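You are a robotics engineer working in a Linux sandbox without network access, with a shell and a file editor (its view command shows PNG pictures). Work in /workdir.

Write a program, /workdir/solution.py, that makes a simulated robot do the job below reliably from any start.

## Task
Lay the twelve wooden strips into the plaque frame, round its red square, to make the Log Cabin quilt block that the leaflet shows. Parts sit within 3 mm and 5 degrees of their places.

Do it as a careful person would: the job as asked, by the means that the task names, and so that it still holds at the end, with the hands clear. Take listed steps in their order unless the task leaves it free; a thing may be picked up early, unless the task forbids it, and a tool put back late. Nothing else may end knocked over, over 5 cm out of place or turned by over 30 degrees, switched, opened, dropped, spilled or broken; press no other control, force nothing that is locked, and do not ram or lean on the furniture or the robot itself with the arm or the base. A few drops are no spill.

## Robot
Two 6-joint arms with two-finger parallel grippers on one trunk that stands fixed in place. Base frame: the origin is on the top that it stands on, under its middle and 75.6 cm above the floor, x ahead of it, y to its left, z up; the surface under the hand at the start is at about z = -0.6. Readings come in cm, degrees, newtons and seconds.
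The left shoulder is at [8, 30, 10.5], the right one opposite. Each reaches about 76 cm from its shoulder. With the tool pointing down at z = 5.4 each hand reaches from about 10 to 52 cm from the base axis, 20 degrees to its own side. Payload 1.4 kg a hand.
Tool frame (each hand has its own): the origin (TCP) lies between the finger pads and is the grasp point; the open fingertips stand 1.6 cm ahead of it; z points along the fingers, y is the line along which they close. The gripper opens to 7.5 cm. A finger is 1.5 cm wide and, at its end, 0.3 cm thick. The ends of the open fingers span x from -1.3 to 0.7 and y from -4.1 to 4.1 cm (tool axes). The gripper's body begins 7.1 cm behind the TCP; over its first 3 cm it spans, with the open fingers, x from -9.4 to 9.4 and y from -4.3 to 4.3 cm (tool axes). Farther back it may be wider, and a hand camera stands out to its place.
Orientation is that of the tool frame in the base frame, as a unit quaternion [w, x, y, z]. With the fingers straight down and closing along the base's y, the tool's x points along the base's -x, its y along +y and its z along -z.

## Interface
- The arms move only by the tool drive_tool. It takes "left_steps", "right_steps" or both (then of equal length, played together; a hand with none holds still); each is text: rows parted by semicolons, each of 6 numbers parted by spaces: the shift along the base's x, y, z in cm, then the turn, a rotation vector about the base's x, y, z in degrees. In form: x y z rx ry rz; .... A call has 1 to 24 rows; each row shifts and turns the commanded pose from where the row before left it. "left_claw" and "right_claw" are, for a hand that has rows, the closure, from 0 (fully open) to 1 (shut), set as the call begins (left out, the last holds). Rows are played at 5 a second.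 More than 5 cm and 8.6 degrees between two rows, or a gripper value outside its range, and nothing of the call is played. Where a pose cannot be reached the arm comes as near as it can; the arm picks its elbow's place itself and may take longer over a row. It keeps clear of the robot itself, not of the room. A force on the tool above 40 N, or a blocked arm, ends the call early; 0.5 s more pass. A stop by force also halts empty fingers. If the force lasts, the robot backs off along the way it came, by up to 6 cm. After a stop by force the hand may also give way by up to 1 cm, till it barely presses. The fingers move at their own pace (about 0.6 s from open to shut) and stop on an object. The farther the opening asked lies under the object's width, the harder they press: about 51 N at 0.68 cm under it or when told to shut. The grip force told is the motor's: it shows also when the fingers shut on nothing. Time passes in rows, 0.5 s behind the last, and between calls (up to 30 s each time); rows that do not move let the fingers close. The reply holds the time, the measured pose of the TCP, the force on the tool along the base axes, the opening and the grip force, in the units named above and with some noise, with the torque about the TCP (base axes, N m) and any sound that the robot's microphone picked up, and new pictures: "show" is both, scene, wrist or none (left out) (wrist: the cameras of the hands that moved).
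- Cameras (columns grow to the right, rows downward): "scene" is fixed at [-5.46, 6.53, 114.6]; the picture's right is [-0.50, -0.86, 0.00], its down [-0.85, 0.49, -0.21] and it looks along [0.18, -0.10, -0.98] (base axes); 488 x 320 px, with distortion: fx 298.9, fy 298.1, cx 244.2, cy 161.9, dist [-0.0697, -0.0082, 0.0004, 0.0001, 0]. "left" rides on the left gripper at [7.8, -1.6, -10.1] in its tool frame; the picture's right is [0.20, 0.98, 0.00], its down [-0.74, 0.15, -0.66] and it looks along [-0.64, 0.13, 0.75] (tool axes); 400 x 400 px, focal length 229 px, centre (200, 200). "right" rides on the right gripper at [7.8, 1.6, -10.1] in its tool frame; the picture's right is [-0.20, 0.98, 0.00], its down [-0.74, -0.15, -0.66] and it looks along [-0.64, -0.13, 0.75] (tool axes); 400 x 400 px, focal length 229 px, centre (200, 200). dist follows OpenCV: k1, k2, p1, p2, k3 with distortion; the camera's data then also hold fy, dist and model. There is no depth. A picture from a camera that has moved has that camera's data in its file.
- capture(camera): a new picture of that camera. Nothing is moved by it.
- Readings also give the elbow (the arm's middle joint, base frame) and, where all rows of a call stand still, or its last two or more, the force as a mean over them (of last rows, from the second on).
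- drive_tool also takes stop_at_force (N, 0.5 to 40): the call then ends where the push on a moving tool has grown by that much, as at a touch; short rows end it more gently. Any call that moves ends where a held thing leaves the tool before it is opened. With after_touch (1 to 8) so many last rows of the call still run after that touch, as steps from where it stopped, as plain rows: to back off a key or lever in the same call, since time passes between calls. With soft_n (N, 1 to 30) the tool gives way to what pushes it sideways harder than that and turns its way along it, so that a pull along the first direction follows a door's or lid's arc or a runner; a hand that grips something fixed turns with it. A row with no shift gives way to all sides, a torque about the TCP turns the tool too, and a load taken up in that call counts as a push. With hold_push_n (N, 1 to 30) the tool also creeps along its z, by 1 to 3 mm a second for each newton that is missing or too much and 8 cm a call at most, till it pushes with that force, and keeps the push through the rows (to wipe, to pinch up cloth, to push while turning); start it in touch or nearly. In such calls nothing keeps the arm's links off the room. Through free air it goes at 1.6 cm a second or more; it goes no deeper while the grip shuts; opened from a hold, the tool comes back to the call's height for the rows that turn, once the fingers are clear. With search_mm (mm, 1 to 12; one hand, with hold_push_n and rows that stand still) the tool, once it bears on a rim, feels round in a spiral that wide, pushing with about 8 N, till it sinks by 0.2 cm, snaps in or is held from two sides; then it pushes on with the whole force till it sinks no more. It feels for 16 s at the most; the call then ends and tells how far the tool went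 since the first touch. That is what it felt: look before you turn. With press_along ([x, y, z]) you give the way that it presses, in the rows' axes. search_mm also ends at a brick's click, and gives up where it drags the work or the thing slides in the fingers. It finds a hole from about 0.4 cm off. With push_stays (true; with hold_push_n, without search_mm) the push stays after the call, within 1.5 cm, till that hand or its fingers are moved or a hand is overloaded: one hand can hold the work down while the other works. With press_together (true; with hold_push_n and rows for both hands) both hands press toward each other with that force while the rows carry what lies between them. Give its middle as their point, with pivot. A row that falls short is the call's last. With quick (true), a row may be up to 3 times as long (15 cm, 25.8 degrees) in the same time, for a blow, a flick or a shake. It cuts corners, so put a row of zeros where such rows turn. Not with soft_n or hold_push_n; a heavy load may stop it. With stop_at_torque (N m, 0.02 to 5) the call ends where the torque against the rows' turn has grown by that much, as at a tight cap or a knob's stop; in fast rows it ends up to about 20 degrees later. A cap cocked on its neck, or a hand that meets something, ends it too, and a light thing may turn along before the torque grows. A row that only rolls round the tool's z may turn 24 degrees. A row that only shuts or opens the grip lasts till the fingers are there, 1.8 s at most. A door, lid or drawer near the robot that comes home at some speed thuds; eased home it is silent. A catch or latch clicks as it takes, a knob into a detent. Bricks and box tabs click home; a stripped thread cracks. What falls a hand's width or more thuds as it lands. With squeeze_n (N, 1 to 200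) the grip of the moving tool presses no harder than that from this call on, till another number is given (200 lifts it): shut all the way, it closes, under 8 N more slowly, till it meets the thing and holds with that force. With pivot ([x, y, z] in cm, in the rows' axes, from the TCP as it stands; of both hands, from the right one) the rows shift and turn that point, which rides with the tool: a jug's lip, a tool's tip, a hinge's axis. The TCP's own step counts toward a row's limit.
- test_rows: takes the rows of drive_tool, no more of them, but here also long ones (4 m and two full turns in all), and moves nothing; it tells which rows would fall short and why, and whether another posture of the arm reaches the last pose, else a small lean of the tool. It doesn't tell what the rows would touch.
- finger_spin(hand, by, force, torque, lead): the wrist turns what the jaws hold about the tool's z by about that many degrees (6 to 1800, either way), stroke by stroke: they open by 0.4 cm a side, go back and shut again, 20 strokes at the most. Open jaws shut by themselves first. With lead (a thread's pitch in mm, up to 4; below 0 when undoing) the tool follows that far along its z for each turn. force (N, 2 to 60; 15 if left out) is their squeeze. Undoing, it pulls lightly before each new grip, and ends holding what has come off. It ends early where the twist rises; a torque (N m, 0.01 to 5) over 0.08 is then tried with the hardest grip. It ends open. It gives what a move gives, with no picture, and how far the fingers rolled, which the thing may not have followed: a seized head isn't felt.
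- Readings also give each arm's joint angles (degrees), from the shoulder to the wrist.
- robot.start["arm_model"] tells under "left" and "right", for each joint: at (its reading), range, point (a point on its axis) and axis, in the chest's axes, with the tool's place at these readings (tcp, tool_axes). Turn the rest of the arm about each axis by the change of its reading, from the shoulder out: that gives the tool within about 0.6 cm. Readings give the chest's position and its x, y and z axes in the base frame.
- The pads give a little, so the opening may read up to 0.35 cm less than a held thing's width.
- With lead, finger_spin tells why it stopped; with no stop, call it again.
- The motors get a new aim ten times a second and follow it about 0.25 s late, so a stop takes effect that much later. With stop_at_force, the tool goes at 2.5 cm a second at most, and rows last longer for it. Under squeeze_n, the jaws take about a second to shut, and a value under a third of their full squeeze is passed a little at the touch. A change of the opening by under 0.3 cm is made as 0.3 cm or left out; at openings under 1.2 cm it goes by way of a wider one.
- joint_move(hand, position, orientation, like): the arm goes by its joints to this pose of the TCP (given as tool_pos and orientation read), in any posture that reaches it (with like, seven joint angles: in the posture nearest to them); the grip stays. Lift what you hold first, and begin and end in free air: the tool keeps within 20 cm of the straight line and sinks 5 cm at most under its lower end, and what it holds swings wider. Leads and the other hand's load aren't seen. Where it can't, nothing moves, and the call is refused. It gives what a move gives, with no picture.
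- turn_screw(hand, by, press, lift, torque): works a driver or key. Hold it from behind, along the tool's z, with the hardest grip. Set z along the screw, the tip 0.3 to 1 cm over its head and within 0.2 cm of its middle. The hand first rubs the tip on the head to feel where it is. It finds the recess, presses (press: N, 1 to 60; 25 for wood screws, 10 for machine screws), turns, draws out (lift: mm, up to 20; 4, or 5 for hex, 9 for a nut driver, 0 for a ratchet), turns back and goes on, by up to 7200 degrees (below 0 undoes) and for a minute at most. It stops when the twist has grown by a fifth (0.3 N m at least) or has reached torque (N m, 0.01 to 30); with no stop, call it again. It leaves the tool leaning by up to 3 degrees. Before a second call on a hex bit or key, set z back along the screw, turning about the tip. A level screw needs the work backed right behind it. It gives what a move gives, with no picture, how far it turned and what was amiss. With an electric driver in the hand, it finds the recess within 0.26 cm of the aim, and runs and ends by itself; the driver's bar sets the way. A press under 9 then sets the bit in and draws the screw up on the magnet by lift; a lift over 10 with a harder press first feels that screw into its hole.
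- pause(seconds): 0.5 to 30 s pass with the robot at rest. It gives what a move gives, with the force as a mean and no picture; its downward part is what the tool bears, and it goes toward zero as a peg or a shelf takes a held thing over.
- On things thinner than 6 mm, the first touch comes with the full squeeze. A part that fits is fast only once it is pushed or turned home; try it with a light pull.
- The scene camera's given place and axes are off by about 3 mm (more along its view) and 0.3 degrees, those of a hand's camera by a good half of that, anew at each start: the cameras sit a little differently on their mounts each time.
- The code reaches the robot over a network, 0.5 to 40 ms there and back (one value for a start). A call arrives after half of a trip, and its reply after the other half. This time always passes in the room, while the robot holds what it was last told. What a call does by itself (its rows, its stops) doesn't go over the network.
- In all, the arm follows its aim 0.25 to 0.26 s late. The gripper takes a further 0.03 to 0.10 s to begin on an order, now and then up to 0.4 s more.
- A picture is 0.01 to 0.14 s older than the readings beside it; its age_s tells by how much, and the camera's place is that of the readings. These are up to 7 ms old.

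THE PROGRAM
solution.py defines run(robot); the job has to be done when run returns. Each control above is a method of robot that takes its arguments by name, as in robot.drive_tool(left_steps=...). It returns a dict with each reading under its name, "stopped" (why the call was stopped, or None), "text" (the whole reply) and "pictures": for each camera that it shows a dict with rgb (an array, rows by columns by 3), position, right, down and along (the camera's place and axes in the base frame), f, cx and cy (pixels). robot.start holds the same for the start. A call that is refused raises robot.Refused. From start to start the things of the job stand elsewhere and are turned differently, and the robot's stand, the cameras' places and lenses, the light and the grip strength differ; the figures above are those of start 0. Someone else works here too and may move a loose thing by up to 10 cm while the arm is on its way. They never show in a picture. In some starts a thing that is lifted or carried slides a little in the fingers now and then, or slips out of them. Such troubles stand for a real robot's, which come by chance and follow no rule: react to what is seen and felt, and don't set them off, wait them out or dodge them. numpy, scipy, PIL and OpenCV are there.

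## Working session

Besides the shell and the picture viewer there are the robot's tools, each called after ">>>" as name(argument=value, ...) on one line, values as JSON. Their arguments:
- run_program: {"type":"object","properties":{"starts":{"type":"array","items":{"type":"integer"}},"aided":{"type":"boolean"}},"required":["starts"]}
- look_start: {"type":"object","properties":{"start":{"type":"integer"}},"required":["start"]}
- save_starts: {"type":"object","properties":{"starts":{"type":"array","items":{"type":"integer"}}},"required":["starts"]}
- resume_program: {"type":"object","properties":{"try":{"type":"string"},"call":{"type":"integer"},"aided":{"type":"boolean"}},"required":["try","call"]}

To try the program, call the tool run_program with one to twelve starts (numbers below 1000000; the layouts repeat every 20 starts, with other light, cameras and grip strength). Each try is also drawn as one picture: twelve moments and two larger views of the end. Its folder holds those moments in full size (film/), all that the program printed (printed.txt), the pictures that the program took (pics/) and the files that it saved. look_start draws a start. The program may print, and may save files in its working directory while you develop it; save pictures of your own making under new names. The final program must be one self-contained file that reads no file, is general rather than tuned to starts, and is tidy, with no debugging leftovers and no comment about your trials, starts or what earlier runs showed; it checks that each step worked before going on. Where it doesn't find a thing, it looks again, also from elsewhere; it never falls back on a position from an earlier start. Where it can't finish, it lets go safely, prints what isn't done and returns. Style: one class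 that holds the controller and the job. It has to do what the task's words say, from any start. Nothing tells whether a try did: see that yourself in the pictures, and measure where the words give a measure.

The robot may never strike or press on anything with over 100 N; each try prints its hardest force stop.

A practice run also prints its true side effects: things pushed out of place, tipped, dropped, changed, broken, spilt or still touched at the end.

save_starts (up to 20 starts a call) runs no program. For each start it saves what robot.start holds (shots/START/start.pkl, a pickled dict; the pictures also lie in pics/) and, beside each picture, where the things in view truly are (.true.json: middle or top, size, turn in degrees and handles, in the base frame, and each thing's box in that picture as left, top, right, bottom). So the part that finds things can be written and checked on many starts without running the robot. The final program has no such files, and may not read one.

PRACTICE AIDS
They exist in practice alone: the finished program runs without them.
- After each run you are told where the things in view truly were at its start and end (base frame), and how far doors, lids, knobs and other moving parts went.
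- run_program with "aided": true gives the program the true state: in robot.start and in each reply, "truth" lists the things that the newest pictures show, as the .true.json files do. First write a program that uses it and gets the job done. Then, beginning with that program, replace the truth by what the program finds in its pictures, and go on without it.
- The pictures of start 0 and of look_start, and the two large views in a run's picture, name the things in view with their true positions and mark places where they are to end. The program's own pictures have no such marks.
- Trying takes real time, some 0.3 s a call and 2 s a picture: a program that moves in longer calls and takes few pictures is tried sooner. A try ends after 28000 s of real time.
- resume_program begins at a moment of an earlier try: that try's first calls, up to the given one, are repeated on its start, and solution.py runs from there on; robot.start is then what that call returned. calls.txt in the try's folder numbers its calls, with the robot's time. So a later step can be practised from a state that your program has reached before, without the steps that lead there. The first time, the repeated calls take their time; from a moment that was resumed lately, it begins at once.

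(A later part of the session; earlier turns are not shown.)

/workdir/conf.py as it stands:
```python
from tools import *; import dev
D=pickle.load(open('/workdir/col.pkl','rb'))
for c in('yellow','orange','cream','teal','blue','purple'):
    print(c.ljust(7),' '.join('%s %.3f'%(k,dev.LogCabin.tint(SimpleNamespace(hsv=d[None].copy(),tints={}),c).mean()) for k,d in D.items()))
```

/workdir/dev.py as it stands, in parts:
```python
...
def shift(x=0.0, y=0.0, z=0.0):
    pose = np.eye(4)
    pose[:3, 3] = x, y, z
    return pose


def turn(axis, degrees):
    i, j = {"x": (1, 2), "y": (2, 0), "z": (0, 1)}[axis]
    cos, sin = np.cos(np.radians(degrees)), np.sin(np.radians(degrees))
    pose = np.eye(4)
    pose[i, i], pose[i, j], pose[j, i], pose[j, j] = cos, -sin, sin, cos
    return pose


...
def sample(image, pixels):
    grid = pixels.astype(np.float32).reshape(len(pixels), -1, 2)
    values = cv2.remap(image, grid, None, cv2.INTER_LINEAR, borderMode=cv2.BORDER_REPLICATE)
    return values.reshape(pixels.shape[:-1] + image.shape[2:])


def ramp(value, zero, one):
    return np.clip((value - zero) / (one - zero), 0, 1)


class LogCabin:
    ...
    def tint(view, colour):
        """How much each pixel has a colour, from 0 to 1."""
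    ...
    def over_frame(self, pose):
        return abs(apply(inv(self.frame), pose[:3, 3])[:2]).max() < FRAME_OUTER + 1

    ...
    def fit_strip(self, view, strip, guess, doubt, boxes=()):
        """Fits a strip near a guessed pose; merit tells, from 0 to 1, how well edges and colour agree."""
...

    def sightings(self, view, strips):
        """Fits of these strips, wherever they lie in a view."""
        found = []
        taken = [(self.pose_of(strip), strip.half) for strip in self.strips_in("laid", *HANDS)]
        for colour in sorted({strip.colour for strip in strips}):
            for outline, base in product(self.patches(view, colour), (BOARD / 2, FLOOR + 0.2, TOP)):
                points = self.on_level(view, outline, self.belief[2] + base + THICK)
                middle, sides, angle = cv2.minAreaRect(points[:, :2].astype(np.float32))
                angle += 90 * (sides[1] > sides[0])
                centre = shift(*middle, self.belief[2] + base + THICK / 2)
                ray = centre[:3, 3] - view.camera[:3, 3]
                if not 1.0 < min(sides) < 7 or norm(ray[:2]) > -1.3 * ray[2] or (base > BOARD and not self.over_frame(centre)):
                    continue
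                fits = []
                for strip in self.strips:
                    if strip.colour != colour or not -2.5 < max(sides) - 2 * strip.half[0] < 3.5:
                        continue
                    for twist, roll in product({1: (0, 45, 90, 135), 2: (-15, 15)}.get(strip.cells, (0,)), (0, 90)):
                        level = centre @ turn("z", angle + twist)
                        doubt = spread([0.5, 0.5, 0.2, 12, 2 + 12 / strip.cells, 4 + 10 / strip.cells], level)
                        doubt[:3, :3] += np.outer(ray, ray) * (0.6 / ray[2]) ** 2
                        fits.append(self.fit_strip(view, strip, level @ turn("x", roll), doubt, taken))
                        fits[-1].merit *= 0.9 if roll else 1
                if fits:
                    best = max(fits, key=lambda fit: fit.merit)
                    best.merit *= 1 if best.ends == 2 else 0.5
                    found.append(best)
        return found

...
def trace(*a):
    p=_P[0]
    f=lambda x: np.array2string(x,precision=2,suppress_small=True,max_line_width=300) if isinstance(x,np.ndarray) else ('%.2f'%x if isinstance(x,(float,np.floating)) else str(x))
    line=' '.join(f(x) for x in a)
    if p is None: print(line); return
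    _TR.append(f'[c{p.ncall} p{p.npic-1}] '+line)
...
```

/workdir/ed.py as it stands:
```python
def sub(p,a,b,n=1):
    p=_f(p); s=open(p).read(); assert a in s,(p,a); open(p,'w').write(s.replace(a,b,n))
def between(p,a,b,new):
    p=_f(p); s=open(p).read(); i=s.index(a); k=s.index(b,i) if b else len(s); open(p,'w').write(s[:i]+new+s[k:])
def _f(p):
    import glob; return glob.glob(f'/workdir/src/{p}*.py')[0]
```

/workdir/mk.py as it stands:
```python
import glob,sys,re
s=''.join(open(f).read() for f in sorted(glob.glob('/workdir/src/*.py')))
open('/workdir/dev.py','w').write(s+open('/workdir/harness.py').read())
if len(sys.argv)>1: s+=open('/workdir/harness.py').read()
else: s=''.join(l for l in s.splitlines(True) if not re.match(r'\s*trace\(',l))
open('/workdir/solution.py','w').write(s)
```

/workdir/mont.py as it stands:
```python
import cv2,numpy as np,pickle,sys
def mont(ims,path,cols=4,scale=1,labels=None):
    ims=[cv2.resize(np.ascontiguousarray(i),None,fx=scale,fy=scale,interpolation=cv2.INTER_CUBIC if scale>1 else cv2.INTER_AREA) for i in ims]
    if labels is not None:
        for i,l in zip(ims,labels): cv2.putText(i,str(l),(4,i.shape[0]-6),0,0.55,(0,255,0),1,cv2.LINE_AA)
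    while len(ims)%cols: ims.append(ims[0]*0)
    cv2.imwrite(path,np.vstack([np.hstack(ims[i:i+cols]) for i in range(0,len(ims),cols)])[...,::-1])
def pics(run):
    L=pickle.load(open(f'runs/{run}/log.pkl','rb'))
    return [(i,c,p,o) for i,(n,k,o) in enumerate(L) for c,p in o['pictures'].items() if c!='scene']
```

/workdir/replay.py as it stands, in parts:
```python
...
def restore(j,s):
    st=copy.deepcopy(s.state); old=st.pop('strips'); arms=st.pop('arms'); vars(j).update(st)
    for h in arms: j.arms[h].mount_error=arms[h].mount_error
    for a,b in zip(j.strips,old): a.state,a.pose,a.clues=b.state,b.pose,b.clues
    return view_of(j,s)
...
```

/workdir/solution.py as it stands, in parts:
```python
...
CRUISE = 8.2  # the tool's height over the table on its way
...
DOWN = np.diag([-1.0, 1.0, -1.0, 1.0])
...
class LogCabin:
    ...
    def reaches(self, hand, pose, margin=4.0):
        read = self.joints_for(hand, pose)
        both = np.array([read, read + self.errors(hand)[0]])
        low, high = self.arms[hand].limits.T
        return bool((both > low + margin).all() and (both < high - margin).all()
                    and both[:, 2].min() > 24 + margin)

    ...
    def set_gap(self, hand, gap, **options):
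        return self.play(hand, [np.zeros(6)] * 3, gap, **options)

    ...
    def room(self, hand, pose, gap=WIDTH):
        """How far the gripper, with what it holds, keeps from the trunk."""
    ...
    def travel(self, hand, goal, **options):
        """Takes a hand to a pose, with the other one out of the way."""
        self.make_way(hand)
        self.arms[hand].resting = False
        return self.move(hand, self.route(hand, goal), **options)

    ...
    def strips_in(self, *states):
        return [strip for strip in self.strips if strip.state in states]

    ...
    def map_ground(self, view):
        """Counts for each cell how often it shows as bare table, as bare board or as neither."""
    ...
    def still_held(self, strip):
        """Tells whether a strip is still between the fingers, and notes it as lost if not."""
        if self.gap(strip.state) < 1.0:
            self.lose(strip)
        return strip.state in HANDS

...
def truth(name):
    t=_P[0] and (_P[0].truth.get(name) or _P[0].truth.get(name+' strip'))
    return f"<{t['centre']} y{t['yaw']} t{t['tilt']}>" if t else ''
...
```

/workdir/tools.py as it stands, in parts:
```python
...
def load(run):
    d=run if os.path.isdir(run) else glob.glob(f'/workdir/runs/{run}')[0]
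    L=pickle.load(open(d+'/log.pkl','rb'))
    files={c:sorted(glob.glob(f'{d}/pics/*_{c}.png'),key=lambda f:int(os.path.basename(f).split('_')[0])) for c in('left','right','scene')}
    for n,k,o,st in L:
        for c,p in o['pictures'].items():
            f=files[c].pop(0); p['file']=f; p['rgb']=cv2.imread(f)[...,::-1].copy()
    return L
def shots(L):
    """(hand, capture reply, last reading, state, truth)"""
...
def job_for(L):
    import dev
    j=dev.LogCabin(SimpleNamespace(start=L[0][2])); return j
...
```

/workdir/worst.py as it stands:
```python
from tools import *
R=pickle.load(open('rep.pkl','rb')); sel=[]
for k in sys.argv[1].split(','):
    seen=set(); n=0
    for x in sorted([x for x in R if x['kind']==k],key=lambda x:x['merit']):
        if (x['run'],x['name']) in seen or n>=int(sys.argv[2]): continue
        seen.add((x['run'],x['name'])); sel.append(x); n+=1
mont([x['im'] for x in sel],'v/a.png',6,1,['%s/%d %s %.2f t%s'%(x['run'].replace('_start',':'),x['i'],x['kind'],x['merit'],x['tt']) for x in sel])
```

```bash
cd /workdir && export OMP_NUM_THREADS=1 OPENBLAS_NUM_THREADS=1 && python3 - <<'E'
from ed import *
between('20','''                glare = ramp(value, 190, 215)''','''                low = low + glare''','''                glare, clipped, pale = ramp(value, 190, 215), ramp(value, 235, 250), np.maximum(0, 0.55 - saturation)
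                hue -= 35 * glare * pale
                hue -= np.clip(hue - middle, 0, 130 * clipped * pale)
''')
E
python3 mk.py dbg; python3 conf.py | head -2; python3 sv.py 012 | grep -E "orange|yellow"; python3 worst.py held 6; cat > /tmp/a.py <<'E'
import sys; sys.path.insert(0,'/workdir')
from tools import *
R=pickle.load(open('/workdir/sv.pkl','rb'))
F=sorted([r for r in R if np.linalg.norm(r['err'][:2])>3 and r['merit']>.6],key=lambda r:-r['merit'])[:12]
for r in F: print(r['run'],r['i'],r['name'],round(r['merit'],2),r['err'])
mont([cv2.resize(r['im'],(270,270)) for r in F],'/tmp/m.png',6)
cv2.imwrite('/tmp/m.png',np.vstack([cv2.imread('/tmp/m.png'),cv2.imread('/workdir/v/a.png')]))
E
python3 /tmp/a.py
```

```text
yellow  frame 0.000 cream 0.010 table 0.005 teal 0.000 yellow 0.992 blue 0.000 orange 0.036 purple 0.000
orange  frame 0.051 cream 0.001 table 0.008 teal 0.000 yellow 0.105 blue 0.000 orange 0.979 purple 0.000
short yellow  best true [0.86 0.86 0.89 0.93] false [0.48 0.48 0.47 0.44]
long yellow   best true [0.87 0.93 0.93 0.95] false [0.51 0.43 0.38 0.31]
short orange  best true [0.95 0.96 0.96 0.96] false [0.55 0.5  0.49 0.49]
long orange   best true [0.   0.83 0.89 0.93] false [0.92 0.91 0.48 0.47]
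012_start42 30 short cream 0.89 [ -1.29 -46.3    0.2 ]
012_start43 17 short purple 0.86 [-1.37 12.59  0.8 ]
012_start49 33 long purple 0.84 [ -2.91 -14.84   0.73]
012_start40 26 short cream 0.82 [ 25.02 -42.98   0.87]
012_start40 26 short cream 0.79 [ 25.09 -42.97   0.81]
012_start43 36 long cream 0.76 [19.65  1.01  0.87]
012_start43 42 short cream 0.73 [ -4.97 -36.81   0.03]
012_start40 20 short cream 0.73 [11.44 19.15  0.42]
012_start40 25 short cream 0.69 [ 28.39 -45.71  -1.14]
012_start55 31 short cream 0.66 [ 36.34 -33.11   0.72]
012_start48 16 short cream 0.65 [11.01 33.75 -1.32]
012_start42 40 long cream 0.65 [-19.82   3.12  -0.22]
```

View /tmp/m.png

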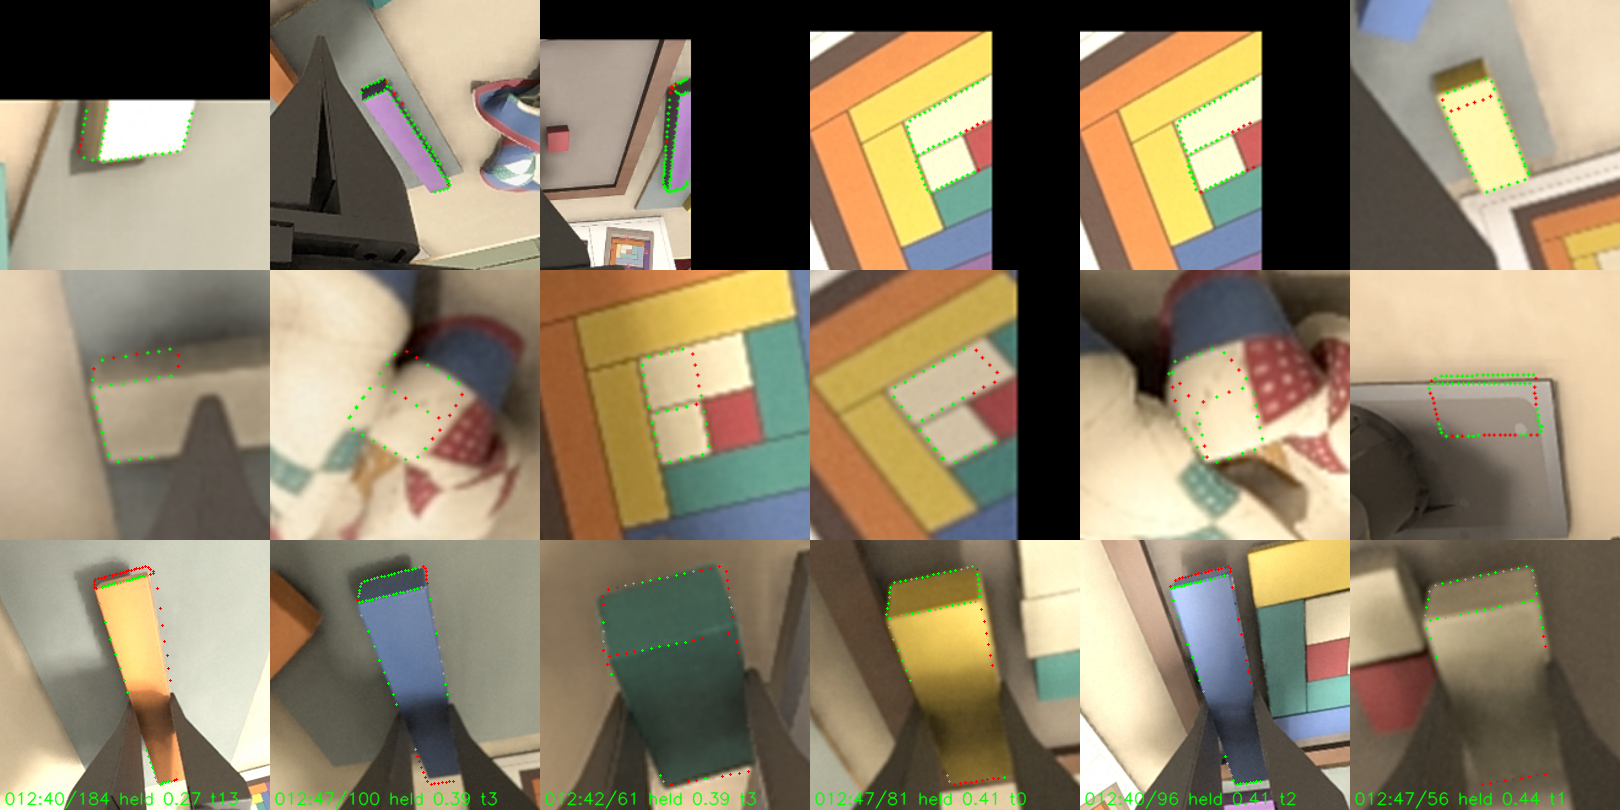

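```bash
cd /workdir && export OMP_NUM_THREADS=1 OPENBLAS_NUM_THREADS=1 && python3 - <<'E'
from ed import *
sub('20','np.maximum(0, 0.55 - saturation)','np.maximum(0, 0.58 - saturation)')
sub('20','35 * glare * pale','30 * glare * pale')
sub('40','''                    best.merit *= 1 if best.ends == 2 else 0.5
''','''                    if best.ends < 2 or self.in_pattern(view, best):
                        best.merit /= 2
''')
sub('40','''    def sightings(self''','''    def in_pattern(self, view, fit):
        """Tells whether a fit off the frame is hemmed in by colours, as in the leaflet's print or on the quilt."""
        beside = fit.marks.pixels + 4 * fit.marks.normals
        coloured = sum(sample(self.tint(view, colour), beside) for colour in ("red", "orange", "yellow", "teal", "blue"))
        return not self.over_frame(fit.pose) and (coloured > 0.5)[fit.marks.outline].sum() > 0.5 * fit.marks.outline.sum()

    def sightings(self''')
E
python3 mk.py dbg; cp sv.pkl sv0.pkl; python3 conf.py | head -2; python3 sv.py 012; python3 /tmp/a.py; python3 - <<'E'
import pickle
for f in('sv0.pkl','sv.pkl'):
    R=pickle.load(open(f,'rb')); print(sum(r['good'] and r['merit']>.7 for r in R))
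E
```

```text
yellow  frame 0.000 cream 0.013 table 0.006 teal 0.000 yellow 0.992 blue 0.000 orange 0.034 purple 0.000
orange  frame 0.051 cream 0.001 table 0.008 teal 0.000 yellow 0.163 blue 0.000 orange 0.986 purple 0.000
short cream   best true [0.89 0.92 0.96 0.97] false [0.89 0.73 0.73 0.65]
long cream    best true [0.91 0.92 0.94 0.96] false [0.91 0.76 0.65 0.64]
short teal    best true [0.84 0.86 0.89 0.92] false [0.6  0.52 0.48 0.47]
long teal     best true [0.87 0.87 0.9  0.94] false [0.93 0.93 0.88]
short yellow  best true [0.86 0.86 0.89 0.93] false [0.48 0.48 0.47 0.34]
long yellow   best true [0.87 0.93 0.93 0.95] false [0.43 0.38]
short blue    best true [0.85 0.87 0.89 0.94] false [0.49 0.49 0.48 0.47]
long blue     best true [0.9  0.9  0.94 0.96] false [0.35]
short orange  best true [0.95 0.96 0.96 0.96] false [0.72 0.5  0.49 0.49]
long orange   best true [0.71 0.83 0.89 0.93] false [0.92 0.91 0.48 0.47]
short purple  best true [0.87 0.88 0.91 0.92] false [0.86 0.48 0.47 0.47]
long purple   best true [0.89 0.9  0.9  0.92] false [0.84 0.49 0.48 0.47]
012_start42 30 short cream 0.89 [ -1.29 -46.3    0.2 ]
012_start43 17 short purple 0.86 [-1.37 12.59  0.8 ]
012_start49 33 long purple 0.84 [ -2.91 -14.84   0.73]
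012_start43 36 long cream 0.76 [19.65  1.01  0.87]
012_start43 42 short cream 0.73 [ -4.97 -36.81   0.03]
012_start40 20 short cream 0.73 [11.44 19.15  0.42]
012_start43 13 short orange 0.72 [20.33 -1.64  0.12]
012_start48 16 short cream 0.65 [11.01 33.75 -1.32]
012_start42 40 long cream 0.65 [-19.82   3.12  -0.22]
012_start43 15 long cream 0.64 [32.64 67.65  0.11]
012_start58 22 long cream 0.64 [ 1.01 39.37  0.07]
012_start55 17 short cream 0.61 [19.98 29.42  0.75]
536
537
```

```bash
cd /workdir && export OMP_NUM_THREADS=1 OPENBLAS_NUM_THREADS=1 && python3 - <<'E'
from ed import *
sub('40',"as in the leaflet's print or on the quilt.","as the strips in the leaflet's print are.")
E
cat > mkr.py <<'E'
import os,sys,base64,zlib
os.system('python3 mk.py dbg')
from tools import *; import dev; from replay import restore
run,call,code=sys.argv[1],int(sys.argv[2]),sys.argv[3]
L=load(run); S=shots(L[:call+1]); j=job_for(L)
for s in S[10:]:
    v=restore(j,s)
    if not j.strips_in('left','right'): j.map_ground(v)
nxt=shots(L)[len(S)]; 
if len(sys.argv)>4: restore(j,nxt)
st={a:b for a,b in vars(j).items() if a not in('robot','reading')}
st['arms']['left'].resting=True
blob=base64.b64encode(zlib.compress(pickle.dumps(st)))
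open('solution.py','a').write(f'''
import base64,zlib
def _init(j,robot):
    j.robot=robot; vars(j).update(_pk.loads(zlib.decompress(base64.b64decode({blob!r})))); j.reading=robot.pause(seconds=0.5)
    for s in j.strips: s.checked=s.state=='laid'
def _survey(j):
    s=next(x for x in j.strips if x.state!='laid')
    exec({code!r},dict(globals(),j=j,s=s))
LogCabin.__init__=_init; LogCabin.calibrate=lambda j:True; LogCabin.survey=_survey
''')
print([(s.name,s.state) for s in j.strips if s.state!='laid'][:2])
E
sed -n 505,513p runs/012_start50/calls.txt | cut -c1-150; python3 mkr.py 012_start50 510 's.state,s.pose="laid",s.place; j.settle("right", j.tool("right") @ shift(z=-2.8), 0.6, squeeze_n=200)'
```

```text
505 642.3 s drive_tool
506 643.2 s drive_tool
507 644.7 s drive_tool
508 645.8 s drive_tool
509 646.9 s drive_tool
510 648.2 s drive_tool
511 649.8 s drive_tool
512 649.8 s test_rows
513 654.3 s drive_tool
[('long purple', 'right')]
```

>>> resume_program(try="012_start50", call=510, aided=true)

```text
start 50: the program ran to its end; ended at 854 s after 161 calls; force stops 0; side effects: none; picture: runs/013_start50/film.png
truly, at the start (base frame, cm): plaque frame middle [36.4, -16.5, 1.0], turned -88.0 degrees; short cream strip middle [31.9, 0.2, 1.0], turned 21.0 degrees; long cream strip middle [35.0, -52.6, 0.2], turned -31.0 degrees; short teal strip middle [14.7, 16.7, 0.2], turned -88.0 degrees; long teal strip middle [13.4, -44.1, 0.2], turned 167.0 degrees; short yellow strip middle [45.2, -35.4, 1.0], turned -1.0 degrees; long yellow strip middle [44.7, 5.6, 1.0], turned -1.0 degrees; short blue strip middle [28.2, -35.1, 1.0], turned -1.0 degrees; long blue strip middle [37.8, -40.2, 1.0], turned -9.0 degrees; short orange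 strip middle [27.5, 13.1, 1.0], turned 111.0 degrees; long orange strip middle [41.3, -47.4, 1.0], turned -1.0 degrees; short purple strip middle [42.2, -0.4, 1.0], turned -1.0 degrees; long purple strip middle [41.1, 11.6, 1.0], turned -1.0 degrees; doll quilt middle [47.1, 28.5, 1.4], its own corners [[44.5, 32.1, -0.6], [37.8, 19.0, 0.6], [52.9, 19.5, -0.6], [48.7, 37.3, -0.1]], 28% lying open; second strip board middle [36.0, -41.3, -0.2], turned -91.0 degrees; log cabin leaflet middle [61.8, -18.2, 12.6], turned -91.0 degrees
truly, at the end (base frame, cm): plaque frame middle [36.4, -16.5, 1.0], turned -88.0 degrees; short cream strip middle [36.4, -18.9, 1.8], turned 2.0 degrees; long cream strip middle [34.0, -17.7, 1.8], turned 92.0 degrees; short teal strip middle [35.0, -14.1, 1.8], turned -178.0 degrees; long teal strip middle [38.8, -16.4, 1.8], turned -88.0 degrees; short yellow strip middle [36.4, -21.3, 1.8], turned 2.0 degrees; long yellow strip middle [31.4, -17.9, 1.8], turned -88.0 degrees; short blue strip middle [34.9, -11.7, 1.8], turned 1.0 degrees; long blue strip middle [41.2, -16.4, 1.8], turned 92.0 degrees; short orange strip middle [36.5, -23.9, 1.8], turned 2.0 degrees; long orange strip middle [29.0, -18.0, 1.8], turned 92.0 degrees; long purple strip middle [43.6, -16.3, 1.8], turned 92.0 degrees; second strip board middle [36.0, -41.3, -0.2], turned -91.0 degrees; doll quilt middle [47.1, 28.5, 1.4], its own corners [[44.5, 32.1, -0.6], [37.8, 19.0, 0.6], [52.9, 19.5, -0.6], [48.7, 37.3, -0.1]], 28% lying open; first strip board middle [36.8, 5.7, -0.2], turned -91.0 degrees; log cabin leaflet middle [61.8, -18.2, 12.6], turned -91.0 degrees
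All twelve strips are in their places.
```

```bash
cd /workdir && ./T 013_start50 "long purple" 1 100 160 | grep -v " grip \| free 0\|STEP" | head -50
```

```text
[c6 p0] laid long purple 0.43 0.58 56 2 [ 0.27 0.32 0.01 -0. 0.01 -3.2 ] free [] <[43.7, -16.0, 2.6] y-90.0 t90>
[c6 p0] NUDGE long purple [-8.35 0. 0. ] [1 0 0] 0.90 True
[c14 p1] laid long purple 0.29 0.50 58 2 [ 0.55 0.66 -0. -0.01 -0.01 -1.66] free [] <[43.7, -16.3, 2.2] y-90.0 t90>
[c14 p1] NUDGE long purple [8.55 0.66 0. ] [-1. 0. 0.] 1.18 True
[c23 p2] laid long purple 0.26 0.48 58 2 [ 0.53 0.65 -0. -0. -0. -1.6 ] free [] <[43.7, -16.3, 2.2] y-90.0 t90>
[c23 p2] NUDGE long purple [-8.35 0. 0. ] [1 0 0] 0.90 True
[c34 p3] laid long purple 0.31 0.52 56 2 [ 0.59 0.64 -0.01 -0. 0.01 -1.47] free [] <[43.7, -16.3, 2.2] y-90.0 t90>
[c34 p3] NUDGE long purple [-3.32 0.95 0. ] [ 0 -1 0] 1.71 True
[c44 p4] laid long purple 0.29 0.49 58 2 [ 0.52 0.63 0.01 -0.01 -0. -1.47] free [] <[43.7, -16.3, 2.2] y-90.0 t90>
[c47 p5] track long purple 0.81 0.81 89 2 [ -0.58 0.55 0.33 1.19 -89.83 -0.36] [ 43.85 -16.07 1.98] 89.79 <[43.7, -16.3, 2.2] y-90.0 t90>
[c51 p6] track long purple 0.81 0.81 87 2 [-0.05 -0.07 0.17 -0.4 -0.49 -0.22] [ 43.8 -16.14 2.15] 89.72 <[43.7, -16.3, 2.2] y-90.0 t90>
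[c54 p7] track long purple 0.74 0.74 81 2 [-0. -0.18 -0.14 -0.67 0.28 -0.2 ] [ 43.8 -16.32 2.01] 90.00 <[43.7, -16.3, 2.2] y-90.0 t90>
[c59 p7] closed long purple 1.59 [ 0.01 -0.07 -0.01 0.1 0.03 -0.21] [-1.3, -0.1, -0.6]
[c61 p8] held long purple 1 0.80 0.80 64 [ 0.1 0. 0. 0. 0.36 -0.08] [-1.54 0. 2.54] 1.59
[c62 p8] set down long purple [13.71 -9.97 2.08] [ 45.77 25.79 114.25 72.16 48.37 -51.88]
[c65 p9] held long purple 0.15 0.05 0.10 71 [ 0.01 0.02 0. 0.04 -0.02 0.04] [-1.53 0.02 2.54] 1.59
[c65 p9] held long purple 1 0.25 0.29 69 [-0.4 0.03 0.07 0.1 -0.52 0.19] [-1.95 0.03 2.61] 1.59
[c65 p9] held long purple 4 0.58 0.58 52 [ -0.41 0.01 0.2 -0.26 -15.9 0.02] [-1.95 0.01 2.74] 1.59
[c66 p9] let go [-0.46 0. 0.54 -0.6 1.63 -1.42] [0.0, -1.0, 2.2]
[c76 p10] laid long blue 0.90 0.90 59 2 [ 0.02 -0.04 0. -0.05 -0.02 0.07] free [] <[41.2, -16.4, 1.8] y92.0 t0>
[c79 p11] laid short orange 0.95 0.95 59 2 [ 0.07 0.02 0.01 0.03 0. -0.09] free [] <[36.5, -23.9, 1.8] y2.0 t0>
[c82 p12] laid long orange 0.95 0.95 59 2 [-0.05 0.11 0.04 0.01 0.02 -0.05] free [] <[29.0, -18.0, 1.8] y92.0 t0>
[c85 p13] laid short purple 0.95 0.95 59 2 [-0.06 0.05 0.01 -0.01 -0.01 0.17] free [] <[34.9, -9.1, 1.8] y2.0 t0>
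[c88 p14] track long purple 0.79 0.79 96 2 [ 1.29 0.39 -0.77 4.67 38.37 -7.56] [12.84 -7.6 0.43] 0.57 <[12.8, -7.9, 0.2] y81.0 t0>
[c91 p15] track long purple 0.76 0.76 94 2 [ 0.07 -0.11 -0.08 -0.28 0.2 -0.16] [12.91 -7.72 0.34] 0.44 <[12.8, -7.9, 0.2] y81.0 t0>
[c94 p16] track long purple 0.75 0.75 84 2 [-0.05 -0.02 0.02 -0.29 -0.31 -0.19] [12.86 -7.73 0.36] 0.03 <[12.8, -7.9, 0.2] y81.0 t0>
[c98 p16] closed long purple 2.30 [-0.15 0.02 0.01 -0.04 -0.06 0.18] [-0.7, 0.2, 1.8]
[c100 p17] held long purple 1 0.68 0.68 64 [-0.01 -0.01 0.05 -0.05 -0.24 -0. ] [-1.86 -0.01 1.91] 2.30
[c100 p17] held long purple 4 0.77 0.77 55 [-0.15 -0.03 0.34 -0.09 -1.86 -0.02] [-2. -0.03 2.2 ] 2.30
[c102 p18] held long purple 0.15 0.61 0.63 64 [-0.07 0. 0.01 -0.03 -0.05 0.05] [-1.92 -0. 1.91] 2.30
[c102 p18] held long purple 1 0.76 0.76 62 [-0.12 -0.02 0.21 -0.09 -1.25 0.03] [-1.98 -0.02 2.12] 2.30
[c102 p18] held long purple 4 0.77 0.77 62 [-0.13 -0.02 0.26 -0.08 -1.49 0. ] [-1.99 -0.03 2.17] 2.30
[c102 p18] hover long purple bite 0.26 [-0.71 0.98 3.13 0.34 1.85 -0.56]
[c108 p19] held long purple 0.15 0.59 0.59 62 [-0. -0.01 0. -0.03 -0.01 0.01] [-1.99 -0.04 2.17] 2.30
[c108 p19] held long purple 1 0.61 0.63 62 [-0.05 -0.02 0.12 -0.03 -0.8 -0.07] [-2.04 -0.06 2.28] 2.30
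[c108 p19] held long purple 4 0.60 0.64 62 [-0.06 -0.03 0.15 -0.03 -0.95 -0.09] [-2.05 -0.06 2.31] 2.30
[c108 p19] slid long purple [-0.4 0.02 1.17 0.04 0.1 -0.08] [0.7, -0.2, -1.1]
[c110 p20] held long purple 0.15 0.61 0.61 62 [ 0. -0. 0. -0.01 -0.02 0.01] [-1.99 -0.05 2.17] 2.30
[c110 p20] held long purple 1 0.57 0.61 62 [-0.05 -0.02 0.12 -0.01 -0.85 -0.08] [-2.04 -0.06 2.29] 2.30
[c110 p20] held long purple 4 0.64 0.64 62 [ 0.08 0.01 -0.08 0. 0.38 0.07] [-1.91 -0.04 2.08] 2.30
[c110 p20] slid long purple [-0.4 -0.03 1.23 0.48 0.21 -0.2 ] [2.4, 0.6, -1.1]
[c112 p21] held long purple 0.15 0.60 0.60 62 [-0.01 -0. 0. -0.01 -0.03 0. ] [-2. -0.05 2.17] 2.30
[c112 p21] held long purple 1 0.63 0.64 62 [-0.01 -0.01 0.03 -0.01 -0.18 -0.01] [-2. -0.05 2.2 ] 2.30
[c112 p21] held long purple 4 0.56 0.62 63 [-0.06 -0.02 0.15 -0. -0.97 -0.09] [-2.05 -0.07 2.32] 2.30
[c112 p21] slid long purple [-0.47 -0.04 1.21 0.52 -0.23 -0.15] [0.2, -0.3, -0.6]
[c114 p22] held long purple 0.15 0.61 0.61 62 [ 0. -0. 0. -0.01 -0.01 0.01] [-1.99 -0.05 2.18] 2.30
[c114 p22] held long purple 1 0.61 0.62 62 [-0.01 -0.01 0.05 0. -0.31 -0.03] [-2.01 -0.06 2.23] 2.30
[c114 p22] held long purple 4 0.64 0.64 62 [ 0.04 -0.01 0.05 -0.02 -0.45 -0. ] [-1.96 -0.05 2.22] 2.30
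[c114 p22] slid long purple [-0.47 -0.05 1.21 0.63 -0.15 -0.17] [0.9, 1.1, 0.6]
[c118 p22] release long purple 1 1 2.30 [ 0.19 0.05 0.2 -6.46 0.59 -0.07] [-1.3, -0.4, -0.5] 0.30
```

```bash
cd /workdir && export OMP_NUM_THREADS=1 OPENBLAS_NUM_THREADS=1 && python3 - <<'E'
from ed import *
between('60','''            free = self.fit_strip(view, strip, level @ shift(0, 0.2, 0.3), doubt, boxes)''','''            trace("  free"''','''            guesses = [level @ shift(0, 0.2, 0.3), self.frame @ strip.place @ shift(0, 0, 0.5) @ turn("x", 90)]
            free = max((self.fit_strip(view, strip, guess, doubt, boxes) for guess in guesses), key=lambda fit: fit.merit)
''')
E
for t in 2.5 4 5.5; do sed -i "s/(apart > [0-9.]*)/(apart > $t)/" src/20_see.py; python3 mk.py dbg; echo $t; python3 depth.py '01[12]_*' | grep -E "z mean|long"; python3 replay.py '012_*' track,held | grep fail | cut -c1-70; done
```

```text
2.5
short  z mean [-0.14 -0.15 -0.08 -0.09 -0.09] sd [0.17 0.16 0.1  0.1  0.09] max [0.54 0.52 0.35 0.34 0.34] avg01 sd 0.16
mid    z mean [-0.06 -0.05 -0.01 -0.03 -0.03] sd [0.09 0.08 0.07 0.09 0.07] max [0.37 0.28 0.18 0.36 0.23] avg01 sd 0.09
long   z mean [-0.03 -0.04 -0.05 -0.06 -0.06] sd [0.1  0.11 0.1  0.11 0.11] max [0.37 0.36 0.37 0.4  0.4 ] avg01 sd 0.10
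long   x mean [ 0.03 -0.04 -0.02 -0.01 -0.01] sd [0.1  0.08 0.06 0.06 0.07] max [0.28 0.22 0.25 0.25 0.25] avg01 sd 0.08
track 352 fail 1 merit [0.   0.69 0.72 0.75 0.8  0.84] |e| p50/90/100 
held 603 fail 1 merit [0.27 0.48 0.55 0.6  0.69 0.8 ] |e| p50/90/100 [
4
short  z mean [-0.14 -0.14 -0.08 -0.09 -0.09] sd [0.17 0.16 0.1  0.1  0.09] max [0.53 0.52 0.35 0.34 0.34] avg01 sd 0.16
mid    z mean [-0.06 -0.05 -0.01 -0.03 -0.03] sd [0.09 0.09 0.07 0.09 0.07] max [0.37 0.28 0.18 0.36 0.23] avg01 sd 0.09
long   z mean [-0.03 -0.03 -0.03 -0.04 -0.05] sd [0.1  0.11 0.1  0.12 0.12] max [0.37 0.36 0.37 0.4  0.39] avg01 sd 0.10
long   x mean [ 0.02 -0.04 -0.02 -0.02 -0.01] sd [0.1  0.08 0.06 0.06 0.06] max [0.28 0.22 0.19 0.19 0.19] avg01 sd 0.08
track 352 fail 1 merit [0.   0.69 0.72 0.75 0.8  0.85] |e| p50/90/100 
held 603 fail 1 merit [0.27 0.48 0.55 0.6  0.69 0.8 ] |e| p50/90/100 [
5.5
short  z mean [-0.13 -0.14 -0.08 -0.09 -0.09] sd [0.16 0.16 0.1  0.1  0.09] max [0.51 0.49 0.35 0.34 0.34] avg01 sd 0.16
mid    z mean [-0.05 -0.04 -0.01 -0.03 -0.03] sd [0.09 0.09 0.07 0.09 0.07] max [0.35 0.28 0.18 0.36 0.23] avg01 sd 0.09
long   z mean [-0.01 -0.02 -0.03 -0.04 -0.05] sd [0.1  0.11 0.09 0.1  0.11] max [0.37 0.36 0.38 0.38 0.4 ] avg01 sd 0.10
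long   x mean [ 0.02 -0.04 -0.02 -0.02 -0.01] sd [0.09 0.08 0.06 0.06 0.06] max [0.28 0.22 0.17 0.16 0.16] avg01 sd 0.08
track 352 fail 1 merit [0.   0.69 0.73 0.75 0.81 0.86] |e| p50/90/100 
held 603 fail 1 merit [0.27 0.48 0.55 0.61 0.7  0.8 ] |e| p50/90/100 [
```

```bash
cd /workdir && sed -i "s/(apart > [0-9.]*)/(apart > 4.5)/" src/20_see.py && cat > chaos.py <<'E'

_rng=np.random.default_rng()
_deliver=LogCabin.deliver
_done=set()
def _drop_first(j,s):
    if s.state=='right' and s.name not in _done and not j.over_frame(s.origin):
        _done.add(s.name)
        if _rng.random()<.6:
            for _ in range(50):
                goal=j.frame@shift(*_rng.uniform(-9,9,2),CRUISE)@turn('z',_rng.uniform(-80,80))@DOWN
                if j.reaches('right',goal) and j.room('right',goal)>3: break
            j.travel('right',goal); j.set_gap('right',3.4); j.set_gap('right',0); trace('TESTDROP',s.name,truth(s.name)); j.still_held(s)
            return
    _deliver(j,s)
LogCabin.deliver=_drop_first
E
python3 mk.py dbg && cat chaos.py >> solution.py && python3 -c "import solution"
```

```text
(no output)
```

>>> run_program(starts=[61,63,64,67,72,73], aided=true)

```text
start 61: the program ran to its end; ended at 1133 s after 896 calls; force stops 0; side effects: none; picture: runs/014_start61/film.png
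truly, at the start (base frame, cm): plaque frame middle [24.2, -11.9, 1.5], turned -9.0 degrees; short cream strip middle [23.6, 4.2, 1.5], turned -4.0 degrees; short teal strip middle [12.7, 17.0, 0.7], turned 116.0 degrees; long teal strip middle [10.2, -42.5, 0.7], turned 38.0 degrees; short yellow strip middle [41.6, -32.3, 1.5], turned -4.0 degrees; long yellow strip middle [43.5, 8.7, 1.5], turned -4.0 degrees; short blue strip middle [18.7, -31.6, 1.5], turned 0.0 degrees; long blue strip middle [38.7, -38.1, 1.5], turned -4.0 degrees; short orange strip middle [28.9, 9.8, 1.5], turned -4.0 degrees; long orange strip middle [37.1, -43.9, 1.5], turned -4.0 degrees; short purple strip middle [33.9, 3.0, 1.5], turned 172.0 degrees; long purple strip middle [40.3, 15.0, 1.5], turned -4.0 degrees; doll quilt middle [47.2, 31.4, 2.0], its own corners [[44.8, 35.2, 0.0], [37.4, 22.5, 1.2], [52.5, 22.1, 0.0], [49.3, 40.2, 0.4]], 28% lying open; second strip board middle [32.1, -37.5, 0.3], turned -94.0 degrees; first strip board middle [35.6, 9.3, 0.3], turned -94.0 degrees; log cabin leaflet middle [59.5, -16.2, 13.2], turned -93.0 degrees
truly, at the end (base frame, cm): 
All twelve strips are in their places.

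start 63: the program ran to its end; ended at 1099 s after 828 calls; force stops 0; side effects: none; picture: runs/014_start63/film.png
truly, at the start (base frame, cm): plaque frame middle [27.0, -16.0, 1.1], turned 179.0 degrees; short cream strip middle [22.6, -0.8, 1.1], turned -102.0 degrees; long cream strip middle [18.8, -37.5, 1.1], turned -4.0 degrees; short teal strip middle [20.3, 17.7, 0.6], turned 168.0 degrees; long teal strip middle [17.8, -47.4, 1.1], turned 11.0 degrees; short yellow strip middle [38.7, -36.4, 1.1], turned -6.0 degrees; long yellow strip middle [40.7, 5.2, 1.1], turned -5.0 degrees; short blue strip middle [27.6, -34.0, 1.1], turned 133.0 degrees; long blue strip middle [35.6, -42.1, 1.1], turned -6.0 degrees; short orange strip middle [20.7, 7.1, 1.1], turned 169.0 degrees; long orange strip middle [33.8, -47.9, 1.1], turned -6.0 degrees; short purple strip middle [37.7, -0.5, 1.1], turned -5.0 degrees; long purple strip middle [37.6, 11.5, 1.1], turned -5.0 degrees; doll quilt middle [44.8, 27.9, 1.5], its own corners [[42.4, 31.7, -0.5], [34.8, 19.1, 0.7], [49.9, 18.5, -0.5], [47.0, 36.6, 0.0]], 28% lying open; log cabin leaflet middle [56.0, -19.8, 12.7], turned -95.0 degrees; second strip board middle [29.0, -41.3, -0.2], turned -96.0 degrees
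truly, at the end (base frame, cm): plaque frame middle [31.5, -18.2, 1.1], turned -178.0 degrees; long cream strip middle [29.1, -19.5, 1.9], turned 92.0 degrees; short teal strip middle [30.3, -15.8, 1.9], turned -178.0 degrees; long teal strip middle [34.0, -18.2, 1.9], turned -88.0 degrees; short yellow strip middle [31.8, -23.1, 1.9], turned 2.0 degrees; long yellow strip middle [26.7, -19.7, 1.9], turned 92.0 degrees; short blue strip middle [30.3, -13.4, 1.9], turned -178.0 degrees; long blue strip middle [31.2, -14.8, 3.9], turned 87.0 degrees; short orange strip middle [20.7, 7.1, 1.1], turned 169.0 degrees; long orange strip middle [33.8, -47.9, 1.1], turned -6.0 degrees; short purple strip middle [37.7, -0.5, 1.1], turned -5.0 degrees; long purple strip middle [37.6, 11.5, 1.1], turned -5.0 degrees; second strip board middle [29.0, -41.3, -0.2], turned -96.0 degrees; doll quilt middle [44.8, 27.9, 1.5], its own corners [[42.4, 31.7, -0.5], [34.8, 19.1, 0.7], [49.9, 18.5, -0.5], [47.0, 36.6, 0.0]], 28% lying open; log cabin leaflet middle [56.0, -19.8, 12.7], turned -95.0 degrees; first strip board middle [32.8, 6.0, -0.2], turned -95.0 degrees
Not done: long blue, short orange, long orange, short purple, long purple

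start 64: the program ran to its end; ended at 1397 s after 1066 calls; force stops 0; side effects: none; picture: runs/014_start64/film.png
truly, at the start (base frame, cm): plaque frame middle [36.9, -12.0, 1.4], turned -91.0 degrees; short cream strip middle [30.3, 6.4, 1.4], turned -44.0 degrees; long cream strip middle [28.8, -34.4, 1.4], turned -168.0 degrees; short teal strip middle [12.5, 18.9, 0.6], turned -9.0 degrees; short yellow strip middle [44.2, -32.1, 1.4], turned -9.0 degrees; long yellow strip middle [45.3, 11.8, 1.4], turned -3.0 degrees; short blue strip middle [27.3, -29.3, 1.4], turned -9.0 degrees; long blue strip middle [40.8, -37.6, 1.4], turned -9.0 degrees; short orange strip middle [30.7, 12.6, 1.4], turned -3.0 degrees; long orange strip middle [38.9, -45.3, 1.4], turned 26.0 degrees; short purple strip middle [42.5, 6.0, 1.4], turned -3.0 degrees; long purple strip middle [41.9, 18.0, 1.4], turned -3.0 degrees; doll quilt middle [48.5, 34.6, 1.8], its own corners [[46.0, 38.4, -0.2], [38.8, 25.5, 1.0], [54.0, 25.4, -0.2], [50.4, 43.4, 0.2]], 28% lying open; second strip board middle [34.2, -36.6, 0.1], turned -99.0 degrees; first strip board middle [37.4, 12.2, 0.1], turned -93.0 degrees; log cabin leaflet middle [61.5, -12.6, 13.0], turned -93.0 degrees
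truly, at the end (base frame, cm): plaque frame middle [36.9, -12.0, 1.4], turned -91.0 degrees; short cream strip middle [36.9, -14.4, 2.2], turned 89.0 degrees; long cream strip middle [34.5, -13.2, 2.2], turned -91.0 degrees; short teal strip middle [35.8, -9.6, 2.2], turned 179.0 degrees; long teal strip middle [39.4, -12.1, 2.2], turned -91.0 degrees; short yellow strip middle [36.8, -16.9, 2.2], turned -1.0 degrees; long yellow strip middle [32.1, -13.2, 2.2], turned -91.0 degrees; short blue strip middle [35.8, -7.2, 2.2], turned 179.0 degrees; long blue strip middle [41.8, -12.2, 2.2], turned -91.0 degrees; short orange strip middle [36.7, -19.4, 2.2], turned 179.0 degrees; long orange strip middle [29.6, -13.2, 2.2], turned 89.0 degrees; short purple strip middle [35.7, -4.7, 2.2], turned -1.0 degrees; long purple strip middle [44.2, -12.1, 2.2], turned 89.0 degrees; second strip board middle [34.2, -36.6, 0.1], turned -99.0 degrees; doll quilt middle [48.5, 34.6, 1.8], its own corners [[46.0, 38.4, -0.2], [38.8, 25.5, 1.0], [54.0, 25.4, -0.2], [50.4, 43.4, 0.2]], 28% lying open; first strip board middle [37.4, 12.2, 0.1], turned -93.0 degrees
All twelve strips are in their places.

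start 67: the program ran to its end; ended at 1346 s after 1041 calls; force stops 0; side effects: none; picture: runs/014_start67/film.png
truly, at the start (base frame, cm): plaque frame middle [29.7, -22.0, 0.9], turned -91.0 degrees; short cream strip middle [24.8, -2.8, 0.9], turned 64.0 degrees; long cream strip middle [26.5, -53.6, 0.9], turned -121.0 degrees; short teal strip middle [18.7, 18.0, 0.1], turned 72.0 degrees; long teal strip middle [20.4, -54.9, 0.8], turned -109.0 degrees; short yellow strip middle [45.3, -36.9, 0.9], turned -96.0 degrees; long yellow strip middle [41.2, 1.3, 0.9], turned -1.0 degrees; short blue strip middle [26.3, -37.9, 0.9], turned 146.0 degrees; long blue strip middle [39.0, -45.7, 0.9], turned -1.0 degrees; short orange strip middle [26.5, 1.6, 0.9], turned -1.0 degrees; long orange strip middle [36.3, -56.5, 0.8], turned 117.0 degrees; short purple strip middle [38.6, -4.7, 0.9], turned -1.0 degrees; long purple strip middle [37.6, 7.3, 0.9], turned -1.0 degrees; doll quilt middle [43.6, 24.1, 1.4], its own corners [[41.0, 27.8, -0.6], [34.3, 14.7, 0.6], [49.4, 15.2, -0.6], [45.2, 33.0, -0.2]], 28% lying open; log cabin leaflet middle [58.5, -21.8, 12.5], turned -91.0 degrees; second strip board middle [32.3, -45.6, -0.3], turned -91.0 degrees
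truly, at the end (base frame, cm): plaque frame middle [29.7, -22.0, 0.9], turned -91.0 degrees; short cream strip middle [29.7, -24.4, 1.7], turned 89.0 degrees; long cream strip middle [27.3, -23.2, 1.7], turned -91.0 degrees; short teal strip middle [28.6, -19.5, 1.7], turned -1.0 degrees; long teal strip middle [32.2, -22.1, 1.7], turned 89.0 degrees; short yellow strip middle [29.6, -26.9, 1.7], turned 179.0 degrees; long yellow strip middle [24.8, -23.1, 1.7], turned -92.0 degrees; short blue strip middle [28.6, -17.1, 1.7], turned 179.0 degrees; long blue strip middle [34.6, -22.2, 1.7], turned 89.0 degrees; short orange strip middle [29.5, -29.4, 1.7], turned 179.0 degrees; long orange strip middle [22.3, -23.1, 1.7], turned -91.0 degrees; short purple strip middle [28.6, -14.7, 1.7], turned -1.0 degrees; long purple strip middle [37.0, -22.2, 1.7], turned 89.0 degrees; second strip board middle [32.3, -45.6, -0.3], turned -91.0 degrees; doll quilt middle [43.6, 24.1, 1.4], its own corners [[41.0, 27.8, -0.6], [34.3, 14.7, 0.6], [49.4, 15.2, -0.6], [45.2, 33.0, -0.2]], 28% lying open; log cabin leaflet middle [58.5, -21.9, 12.5], turned -91.0 degrees
All twelve strips are in their places.

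start 72: the program ran to its end; ended at 869 s after 664 calls; force stops 0; side effects: none; picture: runs/014_start72/film.png
truly, at the start (base frame, cm): plaque frame middle [37.2, -16.2, 1.0], turned -80.0 degrees; short cream strip middle [27.6, -0.5, 1.0], turned -26.0 degrees; long cream strip middle [29.0, -40.4, 1.0], turned 6.0 degrees; short teal strip middle [21.2, 14.3, 1.0], turned 100.0 degrees; long teal strip middle [30.0, -46.7, 1.0], turned -22.0 degrees; short yellow strip middle [47.9, -32.5, 1.0], turned 6.0 degrees; long yellow strip middle [42.5, 8.2, 1.0], turned 6.0 degrees; short blue strip middle [33.6, -32.9, 1.0], turned -168.0 degrees; long blue strip middle [46.0, -38.7, 1.0], turned 6.0 degrees; short orange strip middle [28.0, 6.7, 1.0], turned 6.0 degrees; long orange strip middle [42.6, -45.3, 1.0], turned 169.0 degrees; short purple strip middle [40.7, 2.0, 1.0], turned 6.0 degrees; long purple strip middle [38.3, 13.8, 1.0], turned 6.0 degrees; doll quilt middle [42.2, 31.2, 1.4], its own corners [[39.2, 34.5, -0.6], [34.1, 20.7, 0.6], [49.0, 23.0, -0.6], [42.7, 40.2, -0.1]], 28% lying open; second strip board middle [39.4, -39.4, -0.2], turned -84.0 degrees; first strip board middle [34.7, 7.4, -0.2], turned -84.0 degrees
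truly, at the end (base frame, cm): plaque frame middle [37.2, -16.2, 1.0], turned -80.0 degrees; short cream strip middle [37.7, -18.6, 1.8], turned -79.0 degrees; long cream strip middle [35.0, -17.8, 1.8], turned 102.0 degrees; short teal strip middle [35.4, -14.0, 1.8], turned 10.0 degrees; long teal strip middle [39.5, -15.5, 1.8], turned 101.0 degrees; short yellow strip middle [38.2, -21.0, 1.8], turned -169.0 degrees; long yellow strip middle [33.8, -24.4, 2.8], turned -76.0 degrees; short blue strip middle [33.6, -32.9, 1.0], turned -168.0 degrees; long blue strip middle [46.0, -38.7, 1.0], turned 6.0 degrees; short orange strip middle [28.0, 6.7, 1.0], turned 6.0 degrees; long orange strip middle [42.6, -45.3, 1.0], turned 169.0 degrees; short purple strip middle [40.7, 2.0, 1.0], turned 6.0 degrees; long purple strip middle [38.3, 13.8, 1.0], turned 6.0 degrees; second strip board middle [39.4, -39.4, -0.2], turned -84.0 degrees; doll quilt middle [42.2, 31.2, 1.4], its own corners [[39.2, 34.5, -0.6], [34.1, 20.7, 0.6], [49.0, 23.0, -0.6], [42.7, 40.2, -0.1]], 28% lying open; first strip board middle [34.7, 7.4, -0.2], turned -84.0 degrees
Not done: long yellow, short blue, long blue, short orange, long orange, short purple, long purple

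start 73: the program ran to its end; ended at 704 s after 499 calls; force stops 0; side effects: none; picture: runs/014_start73/film.png
truly, at the start (base frame, cm): plaque frame middle [31.0, -14.0, 1.5], turned -83.0 degrees; short cream strip middle [23.7, 3.5, 1.5], turned 100.0 degrees; long cream strip middle [23.4, -39.8, 1.5], turned 3.0 degrees; short teal strip middle [8.4, 16.4, 0.7], turned -32.0 degrees; long teal strip middle [14.3, -47.8, 0.7], turned -45.0 degrees; short yellow strip middle [42.5, -32.7, 1.5], turned 3.0 degrees; long yellow strip middle [37.4, 9.5, 1.5], turned 5.0 degrees; short blue strip middle [24.5, -30.8, 1.5], turned 166.0 degrees; long blue strip middle [40.4, -38.8, 1.5], turned 3.0 degrees; short orange strip middle [22.8, 8.2, 1.5], turned 5.0 degrees; long orange strip middle [39.6, -44.9, 1.5], turned 3.0 degrees; short purple strip middle [35.5, 3.4, 1.5], turned 5.0 degrees; long purple strip middle [29.3, 14.5, 1.5], turned -164.0 degrees; doll quilt middle [37.2, 32.6, 1.9], its own corners [[34.2, 35.9, -0.1], [29.0, 22.1, 1.1], [44.0, 24.3, -0.1], [37.9, 41.5, 0.3]], 28% lying open; second strip board middle [33.7, -39.2, 0.2], turned -87.0 degrees; log cabin leaflet middle [57.0, -12.3, 13.1], turned -85.0 degrees
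truly, at the end (base frame, cm): plaque frame middle [31.0, -14.0, 1.5], turned -83.0 degrees; long cream strip middle [28.7, -15.4, 2.3], turned 97.0 degrees; short teal strip middle [29.5, -11.6, 2.3], turned -173.0 degrees; long teal strip middle [33.6, -13.5, 2.3], turned 97.0 degrees; short yellow strip middle [31.6, -18.8, 2.3], turned 7.0 degrees; long yellow strip middle [27.3, -16.9, 3.9], turned 35.0 degrees; short blue strip middle [24.5, -30.8, 1.5], turned 166.0 degrees; long blue strip middle [40.4, -38.8, 1.5], turned 3.0 degrees; short orange strip middle [22.8, 8.2, 1.5], turned 5.0 degrees; long orange strip middle [39.6, -44.9, 1.5], turned 3.0 degrees; short purple strip middle [35.5, 3.4, 1.5], turned 5.0 degrees; long purple strip middle [29.3, 14.5, 1.5], turned -164.0 degrees; second strip board middle [33.7, -39.2, 0.2], turned -87.0 degrees; doll quilt middle [37.2, 32.6, 1.9], its own corners [[34.2, 35.9, -0.1], [29.0, 22.1, 1.1], [44.0, 24.3, -0.1], [37.9, 41.5, 0.3]], 28% lying open; first strip board middle [29.5, 8.8, 0.2], turned -85.0 degrees; log cabin leaflet middle [57.0, -12.3, 13.1], turned -85.0 degrees
Not done: long yellow, short blue, long blue, short orange, long orange, short purple, long purple
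```

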